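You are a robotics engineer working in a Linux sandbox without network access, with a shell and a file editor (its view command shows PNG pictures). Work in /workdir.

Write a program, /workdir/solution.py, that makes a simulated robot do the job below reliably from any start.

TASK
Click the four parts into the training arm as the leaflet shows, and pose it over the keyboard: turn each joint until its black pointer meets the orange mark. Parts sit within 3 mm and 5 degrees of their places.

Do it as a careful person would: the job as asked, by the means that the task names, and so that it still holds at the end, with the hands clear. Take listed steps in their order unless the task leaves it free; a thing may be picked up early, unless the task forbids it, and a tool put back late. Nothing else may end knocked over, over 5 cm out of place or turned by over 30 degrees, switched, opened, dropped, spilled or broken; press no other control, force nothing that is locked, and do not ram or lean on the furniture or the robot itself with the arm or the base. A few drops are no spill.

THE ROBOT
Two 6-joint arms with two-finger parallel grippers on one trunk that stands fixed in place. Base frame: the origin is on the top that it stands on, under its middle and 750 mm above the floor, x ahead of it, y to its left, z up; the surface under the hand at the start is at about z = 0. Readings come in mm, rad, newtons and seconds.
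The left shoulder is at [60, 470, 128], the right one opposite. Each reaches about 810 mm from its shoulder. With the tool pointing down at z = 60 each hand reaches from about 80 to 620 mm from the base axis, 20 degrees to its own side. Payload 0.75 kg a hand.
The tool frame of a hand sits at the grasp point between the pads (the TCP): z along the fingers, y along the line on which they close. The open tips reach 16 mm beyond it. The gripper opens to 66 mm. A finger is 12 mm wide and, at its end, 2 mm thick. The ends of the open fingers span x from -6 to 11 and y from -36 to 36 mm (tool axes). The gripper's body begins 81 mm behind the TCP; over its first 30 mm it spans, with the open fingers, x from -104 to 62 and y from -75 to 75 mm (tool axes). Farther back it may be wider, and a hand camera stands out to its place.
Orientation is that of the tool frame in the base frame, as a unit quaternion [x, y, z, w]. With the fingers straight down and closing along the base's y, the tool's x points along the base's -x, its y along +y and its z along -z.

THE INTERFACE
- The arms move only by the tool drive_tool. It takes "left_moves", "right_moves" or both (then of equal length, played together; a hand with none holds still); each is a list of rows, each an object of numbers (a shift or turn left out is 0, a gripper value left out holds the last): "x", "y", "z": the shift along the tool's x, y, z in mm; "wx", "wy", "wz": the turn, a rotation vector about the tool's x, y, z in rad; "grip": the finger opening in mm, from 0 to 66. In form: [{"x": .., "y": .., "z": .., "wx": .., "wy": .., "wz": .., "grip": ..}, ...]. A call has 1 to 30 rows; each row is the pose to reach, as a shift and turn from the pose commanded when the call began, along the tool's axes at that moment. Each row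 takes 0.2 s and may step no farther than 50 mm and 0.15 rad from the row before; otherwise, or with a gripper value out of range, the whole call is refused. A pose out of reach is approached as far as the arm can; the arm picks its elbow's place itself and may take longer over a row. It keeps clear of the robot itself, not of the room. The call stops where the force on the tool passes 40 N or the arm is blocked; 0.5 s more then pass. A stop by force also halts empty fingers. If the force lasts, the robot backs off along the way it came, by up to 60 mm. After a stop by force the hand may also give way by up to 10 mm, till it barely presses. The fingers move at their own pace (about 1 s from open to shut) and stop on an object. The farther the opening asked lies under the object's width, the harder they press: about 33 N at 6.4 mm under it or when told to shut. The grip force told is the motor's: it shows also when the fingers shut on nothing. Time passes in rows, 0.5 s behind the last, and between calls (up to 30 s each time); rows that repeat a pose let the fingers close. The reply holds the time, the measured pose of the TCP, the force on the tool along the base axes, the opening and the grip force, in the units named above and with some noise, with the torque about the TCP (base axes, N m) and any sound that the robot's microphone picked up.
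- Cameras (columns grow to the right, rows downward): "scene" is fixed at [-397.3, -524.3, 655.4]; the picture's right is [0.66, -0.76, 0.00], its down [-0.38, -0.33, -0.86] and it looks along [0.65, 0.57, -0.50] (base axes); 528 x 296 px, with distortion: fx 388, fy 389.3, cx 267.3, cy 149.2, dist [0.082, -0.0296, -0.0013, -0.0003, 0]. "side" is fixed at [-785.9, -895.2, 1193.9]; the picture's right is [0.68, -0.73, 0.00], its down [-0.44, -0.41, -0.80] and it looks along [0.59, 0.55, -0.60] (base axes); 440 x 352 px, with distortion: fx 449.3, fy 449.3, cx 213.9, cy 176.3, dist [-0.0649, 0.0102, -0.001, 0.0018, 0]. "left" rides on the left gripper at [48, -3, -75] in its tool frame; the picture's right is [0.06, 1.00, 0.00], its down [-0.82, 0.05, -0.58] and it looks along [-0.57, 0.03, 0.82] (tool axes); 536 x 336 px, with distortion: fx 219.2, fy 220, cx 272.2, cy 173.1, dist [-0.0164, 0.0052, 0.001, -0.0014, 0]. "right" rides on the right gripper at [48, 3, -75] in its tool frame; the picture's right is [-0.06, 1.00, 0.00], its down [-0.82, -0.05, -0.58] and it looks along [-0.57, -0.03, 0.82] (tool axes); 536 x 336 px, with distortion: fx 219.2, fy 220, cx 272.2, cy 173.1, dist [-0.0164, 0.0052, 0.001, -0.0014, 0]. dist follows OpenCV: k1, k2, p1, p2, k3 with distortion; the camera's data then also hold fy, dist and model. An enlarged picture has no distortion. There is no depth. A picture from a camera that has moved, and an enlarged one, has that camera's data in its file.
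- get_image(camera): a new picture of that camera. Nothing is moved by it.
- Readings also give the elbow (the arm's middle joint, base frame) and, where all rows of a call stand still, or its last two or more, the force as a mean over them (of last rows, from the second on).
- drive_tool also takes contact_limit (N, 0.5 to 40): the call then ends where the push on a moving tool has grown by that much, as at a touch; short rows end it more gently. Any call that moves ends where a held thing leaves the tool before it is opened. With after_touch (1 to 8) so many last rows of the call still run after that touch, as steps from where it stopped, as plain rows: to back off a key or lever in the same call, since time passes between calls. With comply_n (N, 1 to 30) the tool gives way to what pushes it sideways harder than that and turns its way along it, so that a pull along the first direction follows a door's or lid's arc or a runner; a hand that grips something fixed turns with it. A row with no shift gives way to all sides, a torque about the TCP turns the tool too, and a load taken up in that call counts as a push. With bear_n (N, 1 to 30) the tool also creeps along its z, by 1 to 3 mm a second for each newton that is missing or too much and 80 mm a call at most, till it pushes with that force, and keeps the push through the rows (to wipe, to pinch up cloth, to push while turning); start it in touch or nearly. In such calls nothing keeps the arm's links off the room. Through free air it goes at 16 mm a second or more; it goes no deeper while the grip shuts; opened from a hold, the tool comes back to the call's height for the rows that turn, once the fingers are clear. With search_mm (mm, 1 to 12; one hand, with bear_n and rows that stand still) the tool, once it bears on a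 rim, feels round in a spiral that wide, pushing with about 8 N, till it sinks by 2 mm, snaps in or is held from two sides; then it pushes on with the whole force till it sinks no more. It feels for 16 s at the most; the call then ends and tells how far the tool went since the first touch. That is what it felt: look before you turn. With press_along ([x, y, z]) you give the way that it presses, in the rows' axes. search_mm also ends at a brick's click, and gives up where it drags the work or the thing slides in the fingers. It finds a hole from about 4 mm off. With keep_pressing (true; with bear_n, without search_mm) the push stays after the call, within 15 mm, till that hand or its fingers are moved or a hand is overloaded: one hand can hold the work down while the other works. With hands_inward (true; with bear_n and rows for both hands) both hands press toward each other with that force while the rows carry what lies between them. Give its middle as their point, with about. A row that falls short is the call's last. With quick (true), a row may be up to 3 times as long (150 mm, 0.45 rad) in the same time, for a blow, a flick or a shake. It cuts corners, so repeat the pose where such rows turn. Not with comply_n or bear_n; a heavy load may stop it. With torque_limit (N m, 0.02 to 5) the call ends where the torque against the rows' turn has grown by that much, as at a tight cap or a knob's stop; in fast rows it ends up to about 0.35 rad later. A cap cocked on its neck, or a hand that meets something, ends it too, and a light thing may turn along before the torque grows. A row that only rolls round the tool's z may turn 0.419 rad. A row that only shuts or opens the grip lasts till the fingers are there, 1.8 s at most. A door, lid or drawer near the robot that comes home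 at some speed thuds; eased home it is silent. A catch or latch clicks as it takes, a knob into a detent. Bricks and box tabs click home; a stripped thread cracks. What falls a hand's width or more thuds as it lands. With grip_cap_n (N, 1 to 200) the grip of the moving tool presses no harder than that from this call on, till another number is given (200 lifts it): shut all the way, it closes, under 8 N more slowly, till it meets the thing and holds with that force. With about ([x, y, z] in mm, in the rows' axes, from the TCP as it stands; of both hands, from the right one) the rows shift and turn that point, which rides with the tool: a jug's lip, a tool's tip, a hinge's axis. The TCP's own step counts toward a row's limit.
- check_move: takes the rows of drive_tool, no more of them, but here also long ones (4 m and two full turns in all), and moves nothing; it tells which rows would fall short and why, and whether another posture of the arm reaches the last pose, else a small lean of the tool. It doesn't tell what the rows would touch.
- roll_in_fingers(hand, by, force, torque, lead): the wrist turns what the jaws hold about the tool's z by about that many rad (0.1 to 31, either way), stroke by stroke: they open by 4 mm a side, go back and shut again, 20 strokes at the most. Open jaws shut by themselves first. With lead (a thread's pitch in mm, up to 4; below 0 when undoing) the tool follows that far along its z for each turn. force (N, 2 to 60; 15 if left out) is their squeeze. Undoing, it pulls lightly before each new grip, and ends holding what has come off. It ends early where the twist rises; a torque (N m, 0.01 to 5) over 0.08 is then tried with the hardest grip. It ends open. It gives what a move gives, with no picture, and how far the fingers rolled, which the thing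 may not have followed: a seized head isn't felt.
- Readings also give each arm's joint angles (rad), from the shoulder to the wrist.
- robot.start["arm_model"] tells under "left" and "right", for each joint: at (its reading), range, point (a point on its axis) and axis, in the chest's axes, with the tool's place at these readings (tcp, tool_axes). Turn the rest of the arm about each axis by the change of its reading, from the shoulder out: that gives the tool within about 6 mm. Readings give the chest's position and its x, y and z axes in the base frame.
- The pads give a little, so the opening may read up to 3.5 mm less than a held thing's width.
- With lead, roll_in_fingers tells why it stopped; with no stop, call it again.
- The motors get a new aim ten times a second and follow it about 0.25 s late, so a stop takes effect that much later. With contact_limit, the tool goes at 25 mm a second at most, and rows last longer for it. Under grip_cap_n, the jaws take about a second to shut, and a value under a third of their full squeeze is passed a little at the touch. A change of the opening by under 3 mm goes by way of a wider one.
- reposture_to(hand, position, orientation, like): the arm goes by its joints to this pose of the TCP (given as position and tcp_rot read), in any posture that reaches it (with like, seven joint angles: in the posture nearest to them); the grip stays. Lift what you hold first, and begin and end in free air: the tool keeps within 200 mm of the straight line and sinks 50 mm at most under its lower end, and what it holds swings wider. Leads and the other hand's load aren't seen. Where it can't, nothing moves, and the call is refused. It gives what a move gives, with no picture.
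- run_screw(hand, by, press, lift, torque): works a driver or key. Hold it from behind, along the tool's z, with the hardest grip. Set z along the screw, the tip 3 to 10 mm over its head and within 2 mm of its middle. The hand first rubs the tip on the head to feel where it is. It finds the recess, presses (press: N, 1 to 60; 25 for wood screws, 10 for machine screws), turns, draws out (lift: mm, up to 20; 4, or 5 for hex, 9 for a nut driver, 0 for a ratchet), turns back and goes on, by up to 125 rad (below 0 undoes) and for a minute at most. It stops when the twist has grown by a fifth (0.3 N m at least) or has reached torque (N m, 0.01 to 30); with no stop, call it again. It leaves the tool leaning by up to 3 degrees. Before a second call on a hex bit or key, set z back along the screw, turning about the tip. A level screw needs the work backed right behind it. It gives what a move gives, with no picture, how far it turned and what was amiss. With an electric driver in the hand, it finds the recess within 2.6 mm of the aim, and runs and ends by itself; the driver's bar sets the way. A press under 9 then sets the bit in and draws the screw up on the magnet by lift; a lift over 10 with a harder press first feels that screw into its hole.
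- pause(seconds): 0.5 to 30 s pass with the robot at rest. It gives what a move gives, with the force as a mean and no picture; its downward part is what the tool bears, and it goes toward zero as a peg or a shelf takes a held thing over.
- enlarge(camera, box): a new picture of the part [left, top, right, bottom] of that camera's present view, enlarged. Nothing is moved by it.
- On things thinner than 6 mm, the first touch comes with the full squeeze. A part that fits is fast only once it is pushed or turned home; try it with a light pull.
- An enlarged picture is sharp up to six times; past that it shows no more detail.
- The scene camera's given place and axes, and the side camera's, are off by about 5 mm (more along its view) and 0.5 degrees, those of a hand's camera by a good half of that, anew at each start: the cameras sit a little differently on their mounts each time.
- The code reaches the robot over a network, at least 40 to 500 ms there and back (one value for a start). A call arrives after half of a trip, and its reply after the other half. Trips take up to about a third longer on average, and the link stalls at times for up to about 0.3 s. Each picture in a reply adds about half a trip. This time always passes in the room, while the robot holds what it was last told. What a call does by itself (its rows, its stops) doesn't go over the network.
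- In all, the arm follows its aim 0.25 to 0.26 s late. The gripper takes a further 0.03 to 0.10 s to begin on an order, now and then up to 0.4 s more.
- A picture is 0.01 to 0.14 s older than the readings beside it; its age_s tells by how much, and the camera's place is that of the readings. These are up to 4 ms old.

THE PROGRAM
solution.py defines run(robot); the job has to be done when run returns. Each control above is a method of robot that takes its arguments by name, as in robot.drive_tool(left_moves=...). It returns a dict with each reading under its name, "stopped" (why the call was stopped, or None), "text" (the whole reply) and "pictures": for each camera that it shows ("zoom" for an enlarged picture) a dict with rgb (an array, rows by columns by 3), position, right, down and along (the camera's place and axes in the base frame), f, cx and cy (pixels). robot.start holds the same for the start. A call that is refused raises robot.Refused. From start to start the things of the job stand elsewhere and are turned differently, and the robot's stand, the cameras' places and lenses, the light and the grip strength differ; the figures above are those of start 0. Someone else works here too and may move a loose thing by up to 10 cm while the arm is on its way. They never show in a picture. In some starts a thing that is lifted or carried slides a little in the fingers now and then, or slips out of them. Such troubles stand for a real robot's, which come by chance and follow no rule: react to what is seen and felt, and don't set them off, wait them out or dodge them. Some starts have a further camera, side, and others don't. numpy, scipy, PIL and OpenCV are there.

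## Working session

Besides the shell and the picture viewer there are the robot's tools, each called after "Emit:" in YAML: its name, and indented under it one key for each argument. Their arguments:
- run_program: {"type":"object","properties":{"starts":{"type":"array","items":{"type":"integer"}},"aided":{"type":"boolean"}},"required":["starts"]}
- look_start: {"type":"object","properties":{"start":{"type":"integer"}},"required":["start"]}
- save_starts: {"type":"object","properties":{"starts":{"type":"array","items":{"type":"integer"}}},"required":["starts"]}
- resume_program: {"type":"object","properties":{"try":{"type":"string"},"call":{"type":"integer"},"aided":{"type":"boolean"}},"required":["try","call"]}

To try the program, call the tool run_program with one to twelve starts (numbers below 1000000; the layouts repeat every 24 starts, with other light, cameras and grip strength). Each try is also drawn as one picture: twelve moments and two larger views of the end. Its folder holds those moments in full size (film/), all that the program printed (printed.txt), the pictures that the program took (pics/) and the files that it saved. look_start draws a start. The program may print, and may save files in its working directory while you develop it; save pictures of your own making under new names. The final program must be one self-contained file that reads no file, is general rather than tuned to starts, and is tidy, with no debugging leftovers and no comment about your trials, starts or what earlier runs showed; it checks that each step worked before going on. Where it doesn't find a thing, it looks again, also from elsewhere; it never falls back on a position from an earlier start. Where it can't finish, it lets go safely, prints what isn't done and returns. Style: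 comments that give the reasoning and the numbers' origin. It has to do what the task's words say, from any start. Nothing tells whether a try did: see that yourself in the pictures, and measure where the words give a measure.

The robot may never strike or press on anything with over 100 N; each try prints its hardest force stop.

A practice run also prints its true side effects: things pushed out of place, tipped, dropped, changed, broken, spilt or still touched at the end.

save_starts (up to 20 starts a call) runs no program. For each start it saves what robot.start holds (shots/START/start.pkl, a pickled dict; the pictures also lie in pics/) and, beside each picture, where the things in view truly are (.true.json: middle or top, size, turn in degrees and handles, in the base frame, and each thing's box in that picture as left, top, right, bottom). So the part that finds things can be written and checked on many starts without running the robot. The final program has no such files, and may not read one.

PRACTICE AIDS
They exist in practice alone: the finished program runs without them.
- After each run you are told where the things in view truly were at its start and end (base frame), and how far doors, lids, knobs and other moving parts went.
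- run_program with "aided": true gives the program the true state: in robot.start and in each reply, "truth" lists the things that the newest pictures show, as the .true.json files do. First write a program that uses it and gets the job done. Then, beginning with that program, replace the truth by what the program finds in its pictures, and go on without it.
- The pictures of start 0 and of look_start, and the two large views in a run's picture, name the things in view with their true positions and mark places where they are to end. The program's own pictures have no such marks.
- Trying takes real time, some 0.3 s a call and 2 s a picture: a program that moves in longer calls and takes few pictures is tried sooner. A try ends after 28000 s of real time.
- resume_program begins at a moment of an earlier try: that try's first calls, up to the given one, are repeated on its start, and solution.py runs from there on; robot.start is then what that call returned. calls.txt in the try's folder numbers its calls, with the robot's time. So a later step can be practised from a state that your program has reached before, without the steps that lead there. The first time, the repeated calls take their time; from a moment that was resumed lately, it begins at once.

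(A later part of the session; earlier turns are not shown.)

```bash
cd /workdir && cat src/10_geom.py src/20_arm.py src/50_hand.py
```

```text
from contextlib import contextmanager, suppress
from copy import copy
from itertools import product

import cv2
import numpy as np
from scipy.optimize import least_squares
from scipy.spatial import ConvexHull
from scipy.spatial.transform import Rotation

inv, norm = np.linalg.inv, np.linalg.norm


class Stuck(Exception):
    """A step that can't be done or can't be confirmed."""


# ---------------------------------------------------------------------------------------------
# Geometry. Poses are 4 x 4 matrices, lengths are mm.
# ---------------------------------------------------------------------------------------------

def frame(axes=np.eye(3), origin=(0, 0, 0)):
    T = np.eye(4)
    T[:3, :3], T[:3, 3] = axes, origin
    return T


def shift(x=0., y=0., z=0.):
    return frame(origin=(x, y, z))


def turn(axis, degrees):
    c, s = np.cos(np.radians(degrees)), np.sin(np.radians(degrees))
    i, j = {"x": (1, 2), "y": (2, 0), "z": (0, 1)}[axis]
    T = np.eye(4)
    T[i, i], T[i, j], T[j, i], T[j, j] = c, -s, s, c
    return T


def screw(six):
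    """The pose for a shift and a rotation vector (rad)."""
    return frame(cv2.Rodrigues(np.array(six[3:], float))[0], six[:3])


def unscrew(T):
    return np.r_[T[:3, 3], Rotation.from_matrix(T[:3, :3]).as_rotvec()]


def apply(T, points):
    return np.asarray(points, float) @ T[:3, :3].T + T[:3, 3]


def between(A, B, share):
    return A @ screw(unscrew(inv(A) @ B) * share)


def apart(A, B):
    """How far two poses are from each other: mm and degrees."""
    d = unscrew(inv(A) @ B)
    return norm(d[:3]), np.degrees(norm(d[3:]))


def heading(T):
    return np.degrees(np.arctan2(T[1, 0], T[0, 0]))


def pointing(point, yaw, lean=0.):
    """A tool pose, fingers down. The camera is on the side that `yaw` points away from; a positive
    lean swings it over the fingertips (at 30 degrees it looks straight down on them)."""
    return shift(*point) @ turn("z", yaw) @ turn("y", 180 + lean)


# ---------------------------------------------------------------------------------------------
# The robot's arms: kinematics, and their bulk as a set of balls.
# Joint order: heading of the arm, shoulder, elbow, forearm roll, wrist bend, tool roll.
# ---------------------------------------------------------------------------------------------

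UPPER_ARM, FOREARM, WRIST_TO_TCP = 305.9, 300., 200.    # from robot.start["arm_model"]
CRANK = np.arctan2(60, 300)                             # the upper arm is bent forward by 60 mm
# The joints' ranges, less room for the error of the readings. The wrist stays bent, away from
# its singular pose, and the elbow stays short of straight.
JOINT_LOW = np.array([-2.9, -1.7, .42, -2.9, .3, -2.93])
JOINT_HIGH = np.array([2.9, 1.15, 2.9, 2.9, 2.1, 2.93])
TIP = np.array([2.5, 0, 16])                            # between the fingertips, in tool axes
FLANGE = np.array([[0, 0, 1.], [0, 1, 0], [-1, 0, 0]])  # tool axes in the last link's axes


def forward(joints, shoulder):
    """Tool poses, elbows and wrists for rows of joint angles; `shoulder` is the pose of the arm's root."""
    q = np.atleast_2d(joints)
    out = np.c_[np.cos(q[:, 0]), np.sin(q[:, 0]), np.zeros(len(q))]
    lean = (q[:, 1] + CRANK)[:, None]
    elbow = UPPER_ARM * (np.sin(lean) * out + np.cos(lean) * [0, 0, 1])
    fore = Rotation.from_euler("ZY", np.c_[q[:, 0], q[:, 1] + q[:, 2] - np.pi / 2]).as_matrix()
    wrist = elbow + FOREARM * fore[:, :, 0]
    T = np.tile(np.eye(4), (len(q), 1, 1))
    T[:, :3, :3] = fore @ Rotation.from_euler("XYX", q[:, 3:]).as_matrix() @ FLANGE
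    T[:, :3, 3] = wrist + WRIST_TO_TCP * T[:, :3, 2]
    return shoulder @ T, apply(shoulder, elbow), apply(shoulder, wrist)


def inverse(poses, shoulder):
    """Joint angles, elbow up, for tool poses. Out of reach, the arm comes out straight."""
    T = inv(shoulder) @ np.reshape(poses, (-1, 4, 4))
    d = T[:, :3, 3] - WRIST_TO_TCP * T[:, :3, 2]
    head, flat = np.arctan2(d[:, 1], d[:, 0]), np.hypot(d[:, 0], d[:, 1])
    far = np.clip(norm(d, axis=1), 20, UPPER_ARM + FOREARM)
    spread = (UPPER_ARM ** 2 + far ** 2 - FOREARM ** 2) / (2 * UPPER_ARM * far)
    lean = np.arctan2(flat, d[:, 2]) - np.arccos(np.clip(spread, -1, 1))
    dip = np.arctan2(UPPER_ARM * np.cos(lean) - d[:, 2], flat - UPPER_ARM * np.sin(lean))
    fore = Rotation.from_euler("ZY", np.c_[head, dip]).as_matrix()
    G = fore.transpose(0, 2, 1) @ T[:, :3, :3] @ FLANGE.T
    return np.c_[head, lean - CRANK, dip - lean + CRANK + np.pi / 2,
                 np.arctan2(G[:, 1, 0], -G[:, 2, 0]), np.arccos(np.clip(G[:, 0, 0], -1, 1)),
                 np.arctan2(G[:, 0, 1], G[:, 0, 2])]


def in_range(joints):
    return np.all((joints > JOINT_LOW) & (joints < JOINT_HIGH), axis=-1)


def gripper_balls(opening):
    """Rows of x, y, z, radius in tool axes. A finger is a V that widens by 0.3 mm a side and
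    thickens by 0.47 mm for each mm from its tip. The other balls are 4 mm fatter than the part."""
    balls = []
    for side in (-1, 1):
        for back in (3, 9, 17, 27, 40, 56, 74):
            r = min(1.5 + .235 * back, 15)
            for edge in (-1, 1):
                balls.append((2.5 + edge * max(5 + .3 * back - r, 3), side * (opening / 2 + r - .5), 16 - back, r))
        balls += [(x, side * y, -97, 25) for x in (-7, 7) for y in (20, 42, 62)]    # the rail
    balls += [(40, 0, -90, 15), (57, 0, -86, 18),                                   # the camera
              (-48, 0, -135, 22), (-86, 0, -131, 33),                               # its bracket
              (-5, 0, -135, 34), (0, 0, -168, 34), (0, 0, -200, 36)]                # the motors
    return np.array(balls, float)


class Solid:
    """A box, or with `drum` a cylinder along its y, that the arms keep clear of."""

    def __init__(self, name, pose, low, high, drum=False):
        low, high = np.array(low, float), np.array(high, float)
        self.name, self.drum, self.half = name, drum, (high - low) / 2
        self.pose = pose @ shift(*(low + high) / 2)
        self.back = inv(self.pose)

    def distance(self, points):
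        """How far outside these points are; below 0 inside."""
        local = np.abs(self.back[:3, :3] @ np.reshape(points, (-1, 3)).T + self.back[:3, 3:])
        if self.drum:
            local[0], local[2] = np.hypot(local[0], local[2]), 0
        over = local - self.half[:, None]
        return (norm(np.maximum(over, 0), axis=0) + np.minimum(over.max(axis=0), 0)).reshape(np.shape(points)[:-1])


def clearance(joints, shoulder, tool_balls, solids):
    """For each row of joint angles, the gap between the arm and the nearest solid."""
    T, elbow, wrist = forward(joints, shoulder)
    tool = tool_balls[:, :3] @ T[:, :3, :3].transpose(0, 2, 1) + T[:, None, :3, 3]
    links = [a[:, None] + np.arange(first, 7)[:, None] / 7 * (b - a)[:, None]     # the upper arm's outer part, the forearm
             for a, b, first in ((shoulder[None, :3, 3], elbow, 4), (elbow, wrist, 0))]
    points = np.concatenate([tool] + links, axis=1)
    radii = np.r_[tool_balls[:, 3], [34] * 3, 40, [34] * 6]
    # Right over the shoulder the wrist has no clear heading, and the robot may choose another one.
    off_axis = norm((wrist - shoulder[:3, 3])[:, :2], axis=1) - 75
    return np.min([off_axis] + [(solid.distance(points) - radii).min(axis=1) for solid in solids], axis=0)


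JOINT_REACH = np.array([450, 450, 400, 200, 220, 110.])     # mm of the hand's way for one rad


def joint_line(a, b, step):
    count = int(norm((b - a) * JOINT_REACH) / step) + 1
    return a + np.linspace(0, 1, count + 1)[1:, None] * (b - a)


def find_way(start, goal, gap_of, rng):
    """Corners of a free way in joint space, by two growing trees. It keeps 25 mm from everything,
    or less if it must; near its ends it keeps what those have."""
    ends = np.array([start, goal])
    end_gaps = gap_of(ends) - 2

    def free(a, b, margin):
        q = joint_line(a, b, 12)
        way = norm((q[:, None] - ends) * JOINT_REACH, axis=2)
        return np.all(gap_of(q) >= np.minimum(margin, (end_gaps + .08 * way).min(axis=1)))

    for margin in (25, 15, 8):
        if free(start, goal, margin):
            return [start, goal]
        trees = [[[start]], [[goal]]]
        for tries in range(500):
            grow, other = trees[tries % 2], trees[1 - tries % 2]
            aim = start + rng.random() * (goal - start) + rng.normal(size=6) * [.3, .4, .4, .3, .4, .6]
            aim = np.clip(aim, JOINT_LOW, JOINT_HIGH)
            stem = min(grow, key=lambda way: norm((way[-1] - aim) * JOINT_REACH))
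            aim = stem[-1] + (aim - stem[-1]) * min(1, 160 / norm((aim - stem[-1]) * JOINT_REACH))
            if not free(stem[-1], aim, margin):
                continue
            grow.append(stem + [aim])
            meet = min(other, key=lambda way: norm((way[-1] - aim) * JOINT_REACH))
            if free(aim, meet[-1], margin):
                way = (grow[-1] + meet[::-1])[::-1 if tries % 2 else 1]
                corners = [way[0]]
                while len(way) > 1:
                    skip = next(k for k in range(len(way) - 1, 0, -1) if k == 1 or free(way[0], way[k], margin))
                    way = way[skip:]
                    corners.append(way[0])
                return corners
    return None


# ---------------------------------------------------------------------------------------------
# Moving a hand. Poses are true ones: the joints' readings, put right by their offsets.
# ---------------------------------------------------------------------------------------------

ROW_KEYS = ("x", "y", "z", "wx", "wy", "wz")


class Hand:
    def __init__(self, robot, name):
        self.robot, self.name, self.rng = robot, name, np.random.default_rng(0)
        start = robot.start
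        self.told_shoulder = shift(*np.add(start["arm_model"][name]["point"][1], start["chest position"]))
        self.shoulder, self.offsets = self.told_shoulder, np.zeros(6)
        self.spare = 15.                    # mm more room that it gets as long as it isn't calibrated
        self.gains = np.ones(3)             # the white balance of its camera
        # The arm's own pedestal and column, with the room that check_move shows the robot to keep round them.
        foot = shift(*self.shoulder[:2, 3]) @ turn("x", 90)
        self.foot = [Solid("foot", foot, (-r, 0, -r), (r, top, r), drum=True) for r, top in ((108, 88), (68, 198))]
        self.part = self.hold = self.width = None       # what it holds, its pose in tool axes and its width
        self.snaps = 0                      # how many the microphone has heard
        self.note(start)
        self.lens = robot.get_image(camera=name)["pictures"][name]
        axes = Rotation.from_matrix(np.c_[self.lens["right"], self.lens["down"], self.lens["along"]])
        self.mount = self.told_mount = inv(self.read) @ frame(axes.as_matrix(), self.lens["position"])

    def note(self, reply):
        self.read = frame(Rotation.from_quat(reply[self.name + "_tcp_rot"]).as_matrix(),
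                          reply[self.name + "_position"])
        self.opening = reply[self.name + "_grip_width"]
        self.force = np.array(reply[self.name + "_ft_force"])
        self.snaps += "snap" in reply.get("text", "")
        self.reply = reply
        return reply

    @property
    def joints(self):
        return inverse(self.read, self.told_shoulder)[0] + self.offsets

    @property
    def pose(self):
        return forward(self.joints, self.shoulder)[0][0]

    def gaps(self, joints, solids, opening=None):
        balls = gripper_balls(self.opening if opening is None else opening)
        if self.part:
            balls = np.r_[balls, np.insert(apply(self.hold, self.part.points), 3, 1., axis=1)]
        return clearance(joints, self.shoulder, balls, solids + self.foot) - self.spare

    def room(self, poses, solids, opening=None):
        """The gap at each of these tool poses; far below 0 where the arm can't take it."""
        joints = inverse(poses, self.shoulder)
        room, able = np.full(len(joints), -100.), in_range(joints)
        if able.any():
            room[able] = self.gaps(joints[able], solids, opening)
        return room

    def bulk(self):
        """This arm as the other one has to keep clear of it."""
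        _, elbow, wrist = forward(self.joints, self.shoulder)
        ends = np.r_[elbow, wrist, self.shoulder[None, :3, 3]]
        return [Solid("arm", self.pose, (-130, -100, -240), (90, 100, 30)),
                Solid("arm", np.eye(4), ends.min(axis=0) - 45, ends.max(axis=0) + 45)]

    def drive(self, joints, grip=None, **options):
        """One call through rows of true joint angles. The rows count from the present reading, so
        what the command is ahead of the soft arm stays as it is."""
        rows = []
        for T in forward(np.asarray(joints) - self.offsets, self.told_shoulder)[0]:
            rows.append(dict(zip(ROW_KEYS, map(float, unscrew(inv(self.read) @ T)))))
            if grip is not None:
                rows[-1]["grip"] = float(grip)
        try:
            reply = self.note(self.robot.drive_tool(**{self.name + "_moves": rows}, **options))
        except self.robot.Refused as refusal:
            raise Stuck("a move was refused: %s" % refusal)
        if reply["stopped"] and not options:
            raise Stuck("the %s arm was stopped: %s" % (self.name, reply["stopped"]))
        return reply

    def follow(self, corners, grip=None):
        """Along a way in joint space, in calls that turn the tool by less than half a turn. False if
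        the robot holds back on the way, as it does to keep clear of itself."""
        rows = [corners[0]]
        for corner in corners[1:]:
            for q in joint_line(rows[-1], corner, 4):
                mm, degrees = apart(*forward([rows[-1], q], self.shoulder)[0])
                if mm > 30 or degrees > 5.5:
                    rows.append(q)
            rows += [corner] * 2            # the arm follows late and would cut the corner
        for first in range(0, len(rows) - 1, 18):      # each call begins by catching up with the last one
            these = rows[first:first + 19]
            self.drive(these, grip)
            mm, degrees = apart(self.pose, forward(these[-1], self.shoulder)[0][0])
            if mm > 30 or degrees > 6:
                return False
        return True

    def go(self, goal, solids, grip=None):
        """Round the solids to a pose; False if there is no way."""
        joints, opening = inverse(goal, self.shoulder)[0], max(self.opening, grip or 0)
        way = in_range(joints) and find_way(self.joints, joints, lambda q: self.gaps(q, solids, opening), self.rng)
        return bool(way) and self.follow(way, grip)

    def line(self, goal, step=20., grip=None, rest=0, **options):
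        """Straight to a pose, `step` mm a row, then `rest` rows that stand still."""
        start = self.pose
        mm, degrees = apart(start, goal)
        count = min(int(max(mm / step, degrees / 5)) + 1, 30 - rest)
        poses = [between(start, goal, (k + 1) / count) for k in range(count)] + [goal] * rest
        return self.drive(inverse(poses, self.shoulder), grip, **options)

    def settle(self, goal, within=1.5, step=10., tries=4):
        """To a pose by the readings. Friction leaves the arm up to 5 mm short, so each call adds
        what is still missing."""
        for _ in range(tries):
            self.line(goal, step, rest=1)
            if apart(self.pose, goal)[0] < within:
                return

    def lower(self, point, goal, within=1., step=3.):
        """Bring a point of the tool down to a place, or till a part snaps in. The tool isn't turned
        and never sent back up: either would wind up the command against friction and then let go
        with a jump."""
        snaps = self.snaps
        for _ in range(12):
            miss = goal - apply(self.pose, point)
            if self.snaps > snaps or norm(miss[:2]) < within and miss[2] > -within / 2:
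                return
            self.line(shift(*miss[:2], min(miss[2], 0)) @ self.pose, step, rest=1)
        if norm(miss) > 7:
            raise Stuck("the hand doesn't get down to its place")

    def fingers(self, opening, **options):
        return self.note(self.robot.drive_tool(**{self.name + "_moves": [{"grip": float(opening)}] * 2}, **options))

    def picture(self, point, zoom):
        """An enlarged picture round a point."""
        seen = apply(inv(self.pose @ self.mount), point)
        size = np.array(self.lens["rgb"].shape[1::-1])
        half = size / zoom / 2
        middle = [self.lens["cx"], self.lens["cy"]] + self.lens["f"] * seen[:2] / max(seen[2], 1)
        middle = np.clip(middle, half, size - half)
        reply = self.robot.enlarge(camera=self.name, box=[float(v) for v in np.r_[middle - half, middle + half]])
        return Picture(reply["pictures"]["zoom"], self)
```

```bash
cd /workdir && cat src/25_vision.py src/30_things.py src/35_parts.py
```

```text
# ---------------------------------------------------------------------------------------------
# Seeing. A thing is a list of convex shapes; its pose is found by laying their outlines on the
# edges in one picture or several.
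# ---------------------------------------------------------------------------------------------

def ramp(value, zero, one):
    return np.clip((value - zero) / (one - zero), 0, 1)


def likeness(rgb, colour):
    """How much pixels look like a colour of the kit, 0 to 1. Log ratios of the channels stay the
    same in light and shade: (red, blue) against green is about (.35, -.2) for the desk, (1.5, 0)
    for red, (.7, -1) for orange, (.2, -1.4) for yellow, (-.8, -.7) for green, (.4, .65) for purple."""
    log = np.log(rgb + 10.)
    red, blue = log[..., 0] - log[..., 1], log[..., 2] - log[..., 1]
    if colour == "bright":
        return ramp(log[..., 2], 2.3, 5.6)
    if colour == "any":
        return np.ones_like(red)
    if colour == "red":
        return ramp(red, .75, 1.1)
    if colour == "orange":
        return ramp(red, .4, .55) * ramp(blue, -.45, -.7)
    if colour == "yellow":
        return ramp(blue, -.65, -.95) * ramp(red, .55, .42)
    if colour == "yellowish":       # a thin line of yellow, blurred with what lies round it
        return ramp(-blue - np.abs(red), .2, .45)
    if colour == "green":
        return ramp(red, -.2, -.45) * ramp(blue, -.1, -.25)
    if colour == "purple":
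        return ramp(blue, .12, .35) * ramp(red, -.05, .1)
    plain = ramp(red, .3, .15) * ramp(red, -.3, -.15) * ramp(blue, .3, .15) * ramp(blue, -.7, -.45)
    if colour == "white":
        return plain * ramp(rgb[..., 1], 40, 255)
    if colour == "black":
        return .5 * plain * ramp(rgb[..., 1], 170, 10) + .5 * ramp(log[..., 0], 5.2, 3.)
    return plain


def block(low, high, bevel=0.):
    """The corners of a box, with rounded edges if there is a bevel."""
    corners = np.array(np.meshgrid(*zip(np.add(low, bevel), np.subtract(high, bevel)))).reshape(3, -1).T
    if not bevel:
        return corners
    outward = np.array(np.meshgrid((0, 1), (0, 1), (0, 1))).reshape(3, -1).T[1:]
    outward = outward / norm(outward, axis=1, keepdims=True)
    return np.vstack([c + bevel * outward * np.sign(c - corners.mean(axis=0)) for c in corners])


def lathe(*rings):
    """Points of a round body about z, from pairs of radius and height."""
    a = np.linspace(0, 2 * np.pi, 36, endpoint=False)
    return np.vstack([np.c_[r * np.cos(a), r * np.sin(a), np.full(36, z)] for r, z in rings])


class Shape:
    """The hull of some points. Its outline is sought where it has a colour: that colour lies
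    inside the outline, or round it for a `hole`. A flat shape hides nothing."""

    def __init__(self, points, colour=None, hole=False):
        self.points, self.colour, self.hole = np.array(points, float), colour, hole
        self.planes = None
        if np.linalg.matrix_rank(self.points - self.points[0], 1e-3) == 3:
            self.planes = np.unique(ConvexHull(self.points).equations.round(5), axis=0)

    def hides(self, eye, points):
        if self.planes is None:
            return np.zeros(len(points), bool)
        outside = points @ self.planes[:, :3].T + self.planes[:, 3] + .25   # what lies on it shows
        rate = (eye - points) @ self.planes[:, :3].T + 1e-9
        cross = -outside / rate
        return np.where(rate < 0, cross, 0).max(axis=1) < np.where(rate > 0, cross, 1).min(axis=1)


def facing_shapes(shapes, pose):
    """All but the labels on the far side of the body (the first shape); the pose is in the camera's frame."""
    return [shape for shape in shapes if shape.planes is not None
            or not shapes[0].hides(inv(pose)[:3, 3], shape.points.mean(axis=0, keepdims=True))[0]]


class Picture:
    """An enlarged picture of a hand's camera, with the readings that belong to it."""

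    def __init__(self, shot, hand):
        self.rgb = cv2.GaussianBlur(np.float32(shot["rgb"] * hand.gains), (0, 0), .7)
        self.f, self.centre = shot["f"], np.array([shot["cx"], shot["cy"]])
        self.size = np.array(self.rgb.shape[1::-1])
        self.hand, self.readings, self.opening = hand, hand.joints - hand.offsets, hand.opening
        self.riders = [(finger_shapes(hand.opening), np.eye(4))]        # in tool axes
        if hand.part:
            self.riders.append((unsought(hand.part.shapes), hand.hold))

    @property
    def camera(self):
        return forward(self.readings + self.hand.offsets, self.hand.shoulder)[0][0] @ self.hand.mount

    def facing(self, things):
        """Things (pairs of shapes and pose) in the camera's frame, and what rides on the hand."""
        return [(shapes, back @ pose) for group, back in ((things, inv(self.camera)), (self.riders, inv(self.hand.mount)))
                for shapes, pose in group]

    def project(self, points):
        """Pixels of points in the camera's frame."""
        return self.centre + self.f * points[..., :2] / np.maximum(points[..., 2:], 1)

    def shows(self, pixels, border=4):
        return np.all((pixels > border) & (pixels < self.size - 1 - border), axis=-1)

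    def sample(self, pixels):
        """Colours at a table of pixels."""
        u, v = np.float32(pixels).transpose(2, 0, 1)
        return cv2.remap(self.rgb, u, v, cv2.INTER_LINEAR, borderMode=cv2.BORDER_REPLICATE)

    def outline(self, shape, pose, step=4.):
        """Points along a shape's outline, in its own frame, and the way out in the picture."""
        seen = apply(pose, shape.points)
        if seen[:, 2].min() < 5:
            return np.zeros((0, 3)), np.zeros((0, 2))
        pixels = self.project(seen)
        a = cv2.convexHull(np.float32(pixels), returnPoints=False).ravel()
        b = np.roll(a, -1)
        side = pixels[b] - pixels[a]
        length = norm(side, axis=1) + 1e-9
        ends = np.cumsum(length)
        edge_on = cv2.contourArea(np.float32(pixels[a])) < 2 * ends[-1]     # under 4 pixels wide
        way = np.arange(step / 2, 0 if edge_on else ends[-1], step)
        k = np.searchsorted(ends, way)
        back = ((ends[k] - way) / length[k])[:, None]
        out = side[k, ::-1] * [1, -1] / length[k, None]
        return back * shape.points[a[k]] + (1 - back) * shape.points[b[k]], -out if shape.hole else out

    def colour_at(self, points, colour, hiding=()):
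        """How much points of the room look like a colour, and which of them show."""
        seen = apply(inv(self.camera), points).reshape(-1, 3)
        shown = self.visible(seen, self.facing(hiding))
        u, v = np.int32(np.round(self.project(seen[shown]))).T
        like = np.zeros(len(seen))
        like[shown] = likeness(self.rgb[v, u], colour)
        return like.reshape(np.shape(points)[:-1]), shown.reshape(np.shape(points)[:-1])

    def visible(self, points, things, but=None):
        """Which points (camera's frame) show, among things given as pairs of shapes and pose."""
        shown = self.shows(self.project(points))
        for shapes, pose in things:
            back = inv(pose)
            for shape in shapes:
                if shape is not but and shown.any():
                    shown[shown] = ~shape.hides(back[:3, 3], apply(back, points[shown]))
        return shown

    def edges(self, pixels, out, colour, reach):
        """For each pixel, how far along `out` the colour ends, and how clear that edge is."""
        steps = np.arange(-reach - 4, reach + 4.1, .5)
        rgb = self.sample(pixels[:, None] + steps[:, None] * out[:, None])
        like, root = likeness(rgb, colour), np.sqrt(rgb)
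        slope = norm(root[:, 6:-10] - root[:, 10:-6], axis=2)
        change = .3 if colour == "any" else np.maximum(like[:, 3:-13] - like[:, 13:-3], 0)
        score = np.sqrt(change) * slope / (slope + 1.5)
        rows = np.arange(len(pixels))[:, None]
        best = np.argmax(score * np.exp(-.3 * (steps[8:-8] / reach) ** 2), axis=1)[:, None]
        # The edge lies where the two colours are mixed half and half.
        near = rgb[rows, best + np.arange(2, 15)]
        jump = near[:, :2].mean(axis=1) - near[:, -2:].mean(axis=1)
        fall = np.maximum(np.einsum("nsc,nc->ns", near[:, :-1] - near[:, 1:], jump), 0) ** 2 + 1e-9
        fine = fall @ np.arange(-2.75, 2.8, .5) / fall.sum(axis=1)
        return steps[8 + best[:, 0]] + fine, ramp(score[rows, best][:, 0], .05, .3)


def fit(scene, start, spread, reaches=(12, 6, 3, 2), centre=None):
    """The numbers for which scene(numbers), a list of pictures with their things (shapes, and pose
    in the camera's frame), matches best. `spread` says how far they may lie from `centre` (the
    start, if there is none). Gives the numbers and the share of the outlines that was found."""
    x, spread = np.array(start, float), np.array(spread, float)
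    centre = x.copy() if centre is None else np.array(centre, float)
    share = 0.
    for reach in reaches:
        found = []
        for i, (picture, things) in enumerate(scene(x)):
            for j, (shapes, pose) in enumerate(things):
                for shape in (shape for shape in facing_shapes(shapes, pose) if shape.colour):
                    points, out = picture.outline(shape, pose)
                    shown = picture.visible(apply(pose, points), things, shape)
                    if shown.any():
                        points, out = points[shown], out[shown]
                        pixels = picture.project(apply(pose, points))
                        way, clear = picture.edges(pixels, out, shape.colour, reach)
                        found.append((i, j, points, out, pixels + way[:, None] * out, clear))
        if not found:
            return x, 0.

        def misses(x):
            views = scene(x)
            return np.concatenate([np.sum((views[i][0].project(apply(views[i][1][j][1], points)) - edge) * out, axis=1)
                                   for i, j, points, out, edge, _ in found])

        clear = np.concatenate([f[-1] for f in found])
        miss, scale = misses(x), max(reach / 4, .6)
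        slopes = np.array([misses(x + d) - miss for d in np.diag(spread * 1e-3)]).T * 1e3
        step = np.zeros(len(x))
        for sweep in range(6):
            # Neighbouring edge points err together, so ten of them count as one of half a pixel.
            weight = clear / (1 + ((miss + slopes @ step) / (scale * (1 + 4 * .4 ** sweep))) ** 2) / (7 * scale ** 2)
            step = -np.linalg.solve(slopes.T * weight @ slopes + np.eye(len(x)),
                                    slopes.T @ (weight * miss) + (x - centre) / spread)
        x = x + step * spread
        share = np.mean(clear * (np.abs(misses(x)) < 1.5))
    return x, share


def unsought(shapes):
    """The same shapes, only to hide others."""
    shapes = [copy(shape) for shape in shapes]
    for shape in shapes:
        shape.colour = None
    return shapes


CELL = 3.       # mm, of the maps of the desk


def desk_map(pictures, hiding, height, measure):
    """A level over the desk as the pictures show it: the cells' places, the mean of measure(rgb)
    over the pictures in which no `hiding` thing (shapes and pose) is in the way, and their number."""
    cells = np.stack(np.meshgrid(np.arange(-90, 640, CELL), np.arange(-330, 560, CELL), height, indexing="ij"),
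                     axis=-1)[:, :, 0]
    total, count = np.zeros((2,) + cells.shape[:2], np.float32)
    for picture in pictures:
        seen = apply(inv(picture.camera), cells)
        shown = picture.visible(seen.reshape(-1, 3), picture.facing(hiding)).reshape(count.shape)
        if shown.any():
            total[shown] += measure(picture.sample(picture.project(seen))[shown])
            count += shown
    return cells, total / np.maximum(count, 1), count


def find_slab(cells, evidence, half, yaws):
    """Where a rectangle lies on a map of evidence for (above 0) and against it: pose and merit."""
    steps = np.arange(-60, 61) * CELL
    around = np.stack(np.meshgrid(steps, steps, 0, indexing="ij"), axis=-1)[:, :, 0]
    best = None, -np.inf
    for yaw in yaws:
        beyond = (np.abs(apply(turn("z", -yaw), around)[..., :2]) - half).max(axis=-1)
        stencil = np.float32(beyond < -3) - ((beyond > 3) & (beyond < 25))
        merit = cv2.filter2D(np.float32(evidence), -1, stencil, borderType=cv2.BORDER_CONSTANT)
        merit /= np.abs(stencil).sum()
        if merit.max() > best[1]:
            best = shift(*cells.reshape(-1, 3)[merit.argmax(), :2]) @ turn("z", yaw), merit.max()
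    return best


def stencils(picture, shapes, pose, scale):
    """How a thing would show (pose in the camera's frame) in the picture scaled down: a mask for
    each colour, one for the thing with a rim round it, and where their corner lies."""
    eye, shapes = inv(pose)[:3, 3], facing_shapes(shapes, pose)
    outlines = [picture.project(apply(pose, shape.points)) * scale for shape in shapes]
    corner = np.floor(np.vstack(outlines).min(axis=0)) - 7
    canvas = np.zeros(np.int32(np.vstack(outlines).max(axis=0) - corner + 8)[::-1], np.uint8)
    middles = [shape.points.mean(axis=0) for shape in shapes]
    for k in sorted(range(len(shapes)), key=lambda k: (shapes[k].planes is None, -norm(middles[k] - eye))):
        cv2.fillConvexPoly(canvas, cv2.convexHull(np.int32((outlines[k] - corner) * 8)), k + 1, shift=3)
    masks = {colour: np.float32(np.isin(canvas, [k + 1 for k, s in enumerate(shapes) if s.colour == colour]))
             for colour in {shape.colour for shape in shapes} - {None, "any"}}
    return masks, cv2.dilate(canvas, np.ones((11, 11))) > 0, corner


def match(pictures, shapes, poses, middle, shifts):
    """Of these poses, each with any of these shifts, the one whose colours the pictures bear out
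    best. The bright colours count threefold: shadows and other things are black too."""
    merit = np.zeros((len(poses), len(shifts)))
    for picture in pictures:
        back = inv(picture.camera)
        scale = min(1., apply(back @ poses[0], middle)[2] / picture.f)     # a pixel to the mm
        rgb = cv2.resize(picture.rgb, None, fx=scale, fy=scale, interpolation=cv2.INTER_AREA)
        likes = {shape.colour: np.float32(likeness(rgb, shape.colour)) for shape in shapes}
        for k, pose in enumerate(poses):
            masks, window, corner = stencils(picture, shapes, back @ pose, scale)
            at = picture.project(apply(back, apply(pose, middle) + np.r_[[[0, 0, 0]], shifts])) * scale
            u, v = np.int32(np.round(at[1:] - at[0] + corner)).T + np.array(window.shape[::-1])[:, None] // 2
            inside = (u >= 0) & (u < rgb.shape[1]) & (v >= 0) & (v < rgb.shape[0])
            for colour, mask in masks.items():
                stencil = np.float32((mask - mask[window].mean()) * window)
                answer = cv2.filter2D(likes[colour], -1, stencil / (norm(stencil) + 1e-6))[v[inside], u[inside]]
                merit[k, inside] += answer * np.abs(answer) * (1 if colour == "black" else 3)
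    k, j = np.unravel_index(merit.argmax(), merit.shape)
    return shift(*shifts[j]) @ poses[k]


# ---------------------------------------------------------------------------------------------
# The kit, measured in enlarged pictures. The plate's frame lies on the desk under the plate's
# middle, with x toward the keyboard; a part's frame lies under its foot.
# ---------------------------------------------------------------------------------------------

PLATE_TOP = 26.
TURRET_AT = 22.                         # the turret's axis, ahead of the plate's middle
SHOULDER_HEIGHT, UPPER_LINK, FORE_LINK = 100., 130., 120.
END_TOP, SOCKET_AT, HOLE_AT = 10.5, 54., 82.     # on the end piece, from the wrist's axis
JOINTS = ("turret", "shoulder", "elbow", "wrist")
SCALES = ((-45, 135), (-30, 75), (-75, 45), (-75, 75))      # degrees; the dials have a tick every 15


def patch(x, y, half_x, half_y, z):
    return block((x - half_x, y - half_y, z), (x + half_x, y + half_y, z))[::2]


def finger_shapes(opening, colour=None):
    """The outline of the last 36 mm is sought; the rest only hides things."""
    def section(side, back):
        inner, outer = side * (opening / 2 + .3), side * (opening / 2 + 1.3 + .45 * back)
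        return [(x, y, 16 - back) for x, y in ((-2.6 - .16 * back, inner), (7.6 + .31 * back, inner),
                                               (-2.6 - .2 * back, outer), (7.6 + .2 * back, outer))]
    return [Shape(section(side, a) + section(side, b), tint)
            for side in (-1, 1) for a, b, tint in ((0, 36, colour), (30, 85, None))]


def link_shapes(x, half):
    """A fork, a beam and the drum of the next joint."""
    drum = apply(shift(x) @ turn("x", 90), lathe((23.3, -16.2), (23.9, -15.6), (23.9, 15.6), (23.3, 16.2)))
    return FORK + [Shape(block((38, -half, -half), (x - 20, half, half))), Shape(drum, "purple")]


FORK = [Shape(block((-9, y - 1.5, -9), (30, y + 1.5, 9))) for y in (-19.5, 19.5)] + \
       [Shape(block((29, -20.5, -12), (37, 20.5, 12)))]
PLATE = [Shape(patch(0, 0, 74.15, 74.15, PLATE_TOP), "white"),
         Shape(patch(-50, 36, 14.45, 25.45, PLATE_TOP), "white", hole=True),
         Shape(patch(-50, -42, 8.45, 15.45, PLATE_TOP), "white", hole=True)]
PLATE_BODY = [Shape(block((-74, -74, 0), (74, 74, PLATE_TOP)))]
END_PIECE = FORK + [Shape([p + (x, y, 0) for x in (42.5, 93) for y in (-11, 11)
                           for p in lathe((3, -END_TOP), (3, END_TOP))[::3]], "purple"),
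                    Shape(patch(SOCKET_AT, 0, 6.45, 6.45, END_TOP), "bright", hole=True),
                    Shape(apply(shift(HOLE_AT), lathe((4.45, END_TOP))), "bright", hole=True)]
LINKS = [[Shape(lathe((32.9, 26.6), (32.9, 40.6), (31.9, 41.6)), "purple"), Shape(block((-14, -14, 42), (14, 14, 80))),
          Shape(apply(shift(z=SHOULDER_HEIGHT), link_shapes(0, 1)[-1].points), "purple")],
         link_shapes(UPPER_LINK, 14), link_shapes(FORE_LINK, 12), END_PIECE]


def link_frames(plate, angles):
    """Frames of turret, upper link, fore link and end piece: y along the joint, x along the link."""
    turret = plate @ shift(TURRET_AT) @ turn("z", angles[0])
    upper = turret @ shift(z=SHOULDER_HEIGHT) @ turn("y", angles[1] - 90)
    fore = upper @ shift(UPPER_LINK) @ turn("y", angles[2] + 90)
    return turret, upper, fore, fore @ shift(FORE_LINK) @ turn("y", angles[3])


def training_arm_solids(plate, angles):
    turret, upper, fore, end = link_frames(plate, angles)
    solids = [Solid("plate", plate, (-75, -75, 0), (75, 75, PLATE_TOP)),
              Solid("turret", turret @ turn("x", 90), (-33, 26, -33), (33, 42, 33), drum=True),
              Solid("turret", turret, (-15, -15, 40), (15, 15, 80))]
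    for name, link, length, half in (("upper link", upper, 110, 14), ("fore link", fore, 100, 12),
                                     ("end piece", end, 97, 12)):
        solids += [Solid(name, link, (-24, -22, -24), (24, 22, 24), drum=True),
                   Solid(name, link, (0, -22, -half - 1), (40, 22, half + 1)),
                   Solid(name, link, (40, -half - 1, -half), (length, half + 1, half))]
    return solids


def furniture_solids(plate):
    """Room left for what else is on this bench, from the plate, and for the robot's own mast."""
    base = np.eye(4)
    return [Solid("desk", base, (-900, -1500, -100), (1500, 1500, 0)),
            Solid("keyboard", plate, (256, -240, 0), (440, 240, 34)),
            Solid("cables", plate, (215, -365, 0), (440, -295, 40)),
            Solid("monitor", plate, (400, -260, 0), (600, 260, 520)),
            Solid("computer", plate, (195, -490, 0), (600, -360, 350)),
            Solid("mouse", plate @ shift(125, -265) @ turn("z", -8), (-58, -32, 0), (58, 32, 39)),
            Solid("leaflet", plate @ shift(95, -495, 115) @ turn("y", -54), (-145, -185, -8), (145, 185, 22)),
            Solid("leaflet", plate, (95, -680, 0), (185, -313, 115)),
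            Solid("fans", plate, (110, 300, 0), (300, 450, 90)),
            Solid("mast", base @ turn("x", 90), (-55, 0, -55), (55, 110, 55), drum=True),
            Solid("mast", base @ turn("y", -14), (-28, -50, 100), (28, 50, 700))]


RACK = [Shape(block((-124.6, -34.5, 0), (124.6, 34.5, 17)), "plain"),
        Shape(apply(shift(100), lathe((8, 17), (8, 80))))]      # the tube that the stylus stands in


def solids_of(name, shapes, pose):
    return [Solid(name, pose, shape.points.min(axis=0), shape.points.max(axis=0))
            for shape in shapes if shape.planes is not None]


class Part:
    """colour: the bright one that tells it from other things. middle: the height of what is looked at.
    rests: the ways it may lie. holds: where the fingertips go (a height on its axis, how far they
    reach past that, the frame whose y they close along, the width there).
    seat: its place on the plate or, if `on_end`, on the end piece. depth: how far it goes
    in. turns: the turns that leave it the same."""

    def __init__(self, name, shapes, colour, middle, rests, holds, on_end, seat, depth, turns, most_lean):
        self.name, self.shapes, self.colour, self.middle = name, shapes, colour, np.array([0, 0, middle])
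        self.on_end, self.seat, self.depth, self.most_lean = on_end, seat, depth, most_lean
        self.turns = [turn("z", degrees) for degrees in turns]
        self.skin = np.vstack([shape.points for shape in shapes])
        self.top = np.array([0, 0, self.skin[:, 2].max()])
        self.rests = [self.resting(rest) for rest in rests]
        grasps = [(shift(z=z) @ across @ turn("y", lean) @ turn("z", flip) @ shift(-TIP[0], 0, past - TIP[2]), width)
                  for z, past, across, width in holds for lean in range(0, 360, 5) for flip in (0, 180)]
        self.grasps, self.widths = map(np.array, zip(*grasps))
        self.points = np.vstack([list(product(*map(np.linspace, shape.points.min(axis=0), shape.points.max(axis=0),
                                                   (2, 2, 4)))) for shape in shapes if shape.planes is not None])
        self.pose = None        # where it was last seen lying
        self.lost = True        # it has to be looked for, near that pose first
        self.seated = self.clicked = False
        self.doubts = np.zeros(len(self.grasps))    # what a grasp costs extra since one like it has failed

    def resting(self, turned):
        """Its pose when it is turned like this and lies on the desk with its middle over the origin."""
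        pose = turned @ shift(*-self.middle)
        return shift(z=-apply(pose, self.skin)[:, 2].min()) @ pose

    def signs(self, rgb):
        """What gives it away from afar. The battery is mostly black, like much else here, and its
        stripe is two pixels wide, so that counts many times over."""
        if self.shapes[-1].planes is None:
            return 6 * likeness(rgb, "yellowish") + .3 * ramp(likeness(rgb, "black"), .15, .45)
        return likeness(rgb, self.colour)


def kit():
    """The four parts in the leaflet's order. Every socket leaves 0.5 mm a side."""
    upright, along_x, along_z = np.eye(4), turn("z", 90), turn("x", 90)
    all_round = [turn("z", degrees) for degrees in range(0, 180, 15)]
    radio = Part("radio receiver",
                 [Shape(block((-15, -7.9, 0), (15, 7.9, 34.5), 1.5), "green"),
                  Shape(lathe((2.7, 34.5), (1.9, 50)), "black")], "green", 18,
                 [upright, turn("x", 90), turn("y", 90)],
                 [(25, 6, along_x, 30), (18, 3, along_x, 30), (20, 5, upright, 16)],
                 False, shift(-50, -42, PLATE_TOP - 12) @ turn("z", 90), 12, (0, 180), 42)
    battery = Part("battery pack",
                   [Shape(block((-24.8, -13.7, 0), (24.8, 13.7, 36.3), 1.6), "black")] +
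                   [Shape(block((-24, y, 27.6), (24, y, 35))[:4], "yellow") for y in (-13.8, 13.8)], "yellow", 18,
                   [upright, turn("x", 90), turn("y", 90), turn("x", 180)],
                   [(25, 6, along_x, 50), (18, 5, along_x, 50), (18, 5, upright, 28), (18, 5, along_z, 36)],
                   False, shift(-50, 36, PLATE_TOP - 12) @ turn("z", 90), 12, (0, 180), 42)
    lamp = Part("signal lamp",
                [Shape(block((-5.9, -5.9, 0), (5.9, 5.9, 10), .6), "black"), Shape(lathe((9.8, 10), (9.8, 18.4)), "black"),
                 Shape(lathe((8.9, 18.4), (8.9, 26.5), (8.5, 29.2), (5, 31)), "red")], "red", 18,
                [upright, turn("y", 90), turn("x", 180)], [(15.5, 3.5, across, 19.5) for across in all_round],
                True, shift(SOCKET_AT, 0, END_TOP - 10), 10, range(0, 360, 90), 16)
    stylus = Part("stylus",
                  [Shape(lathe((1.6, 0), (3.9, 9), (3.9, 60.7)), "any"),
                   Shape(lathe((7.54, 60.7), (7.54, 84.6), (7, 85.8)), "yellow")], "yellow", 73,
                  [shift(z=0), turn("y", 86)], [(69, 3.5, across, 15) for across in all_round],
                  True, shift(HOLE_AT, 0, END_TOP - 61.5), 61.5, range(0, 360, 30), 65)
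    stylus.rests[0] = shift(z=20)       # it stands only in the rack's tube
    return radio, battery, lamp, stylus
```

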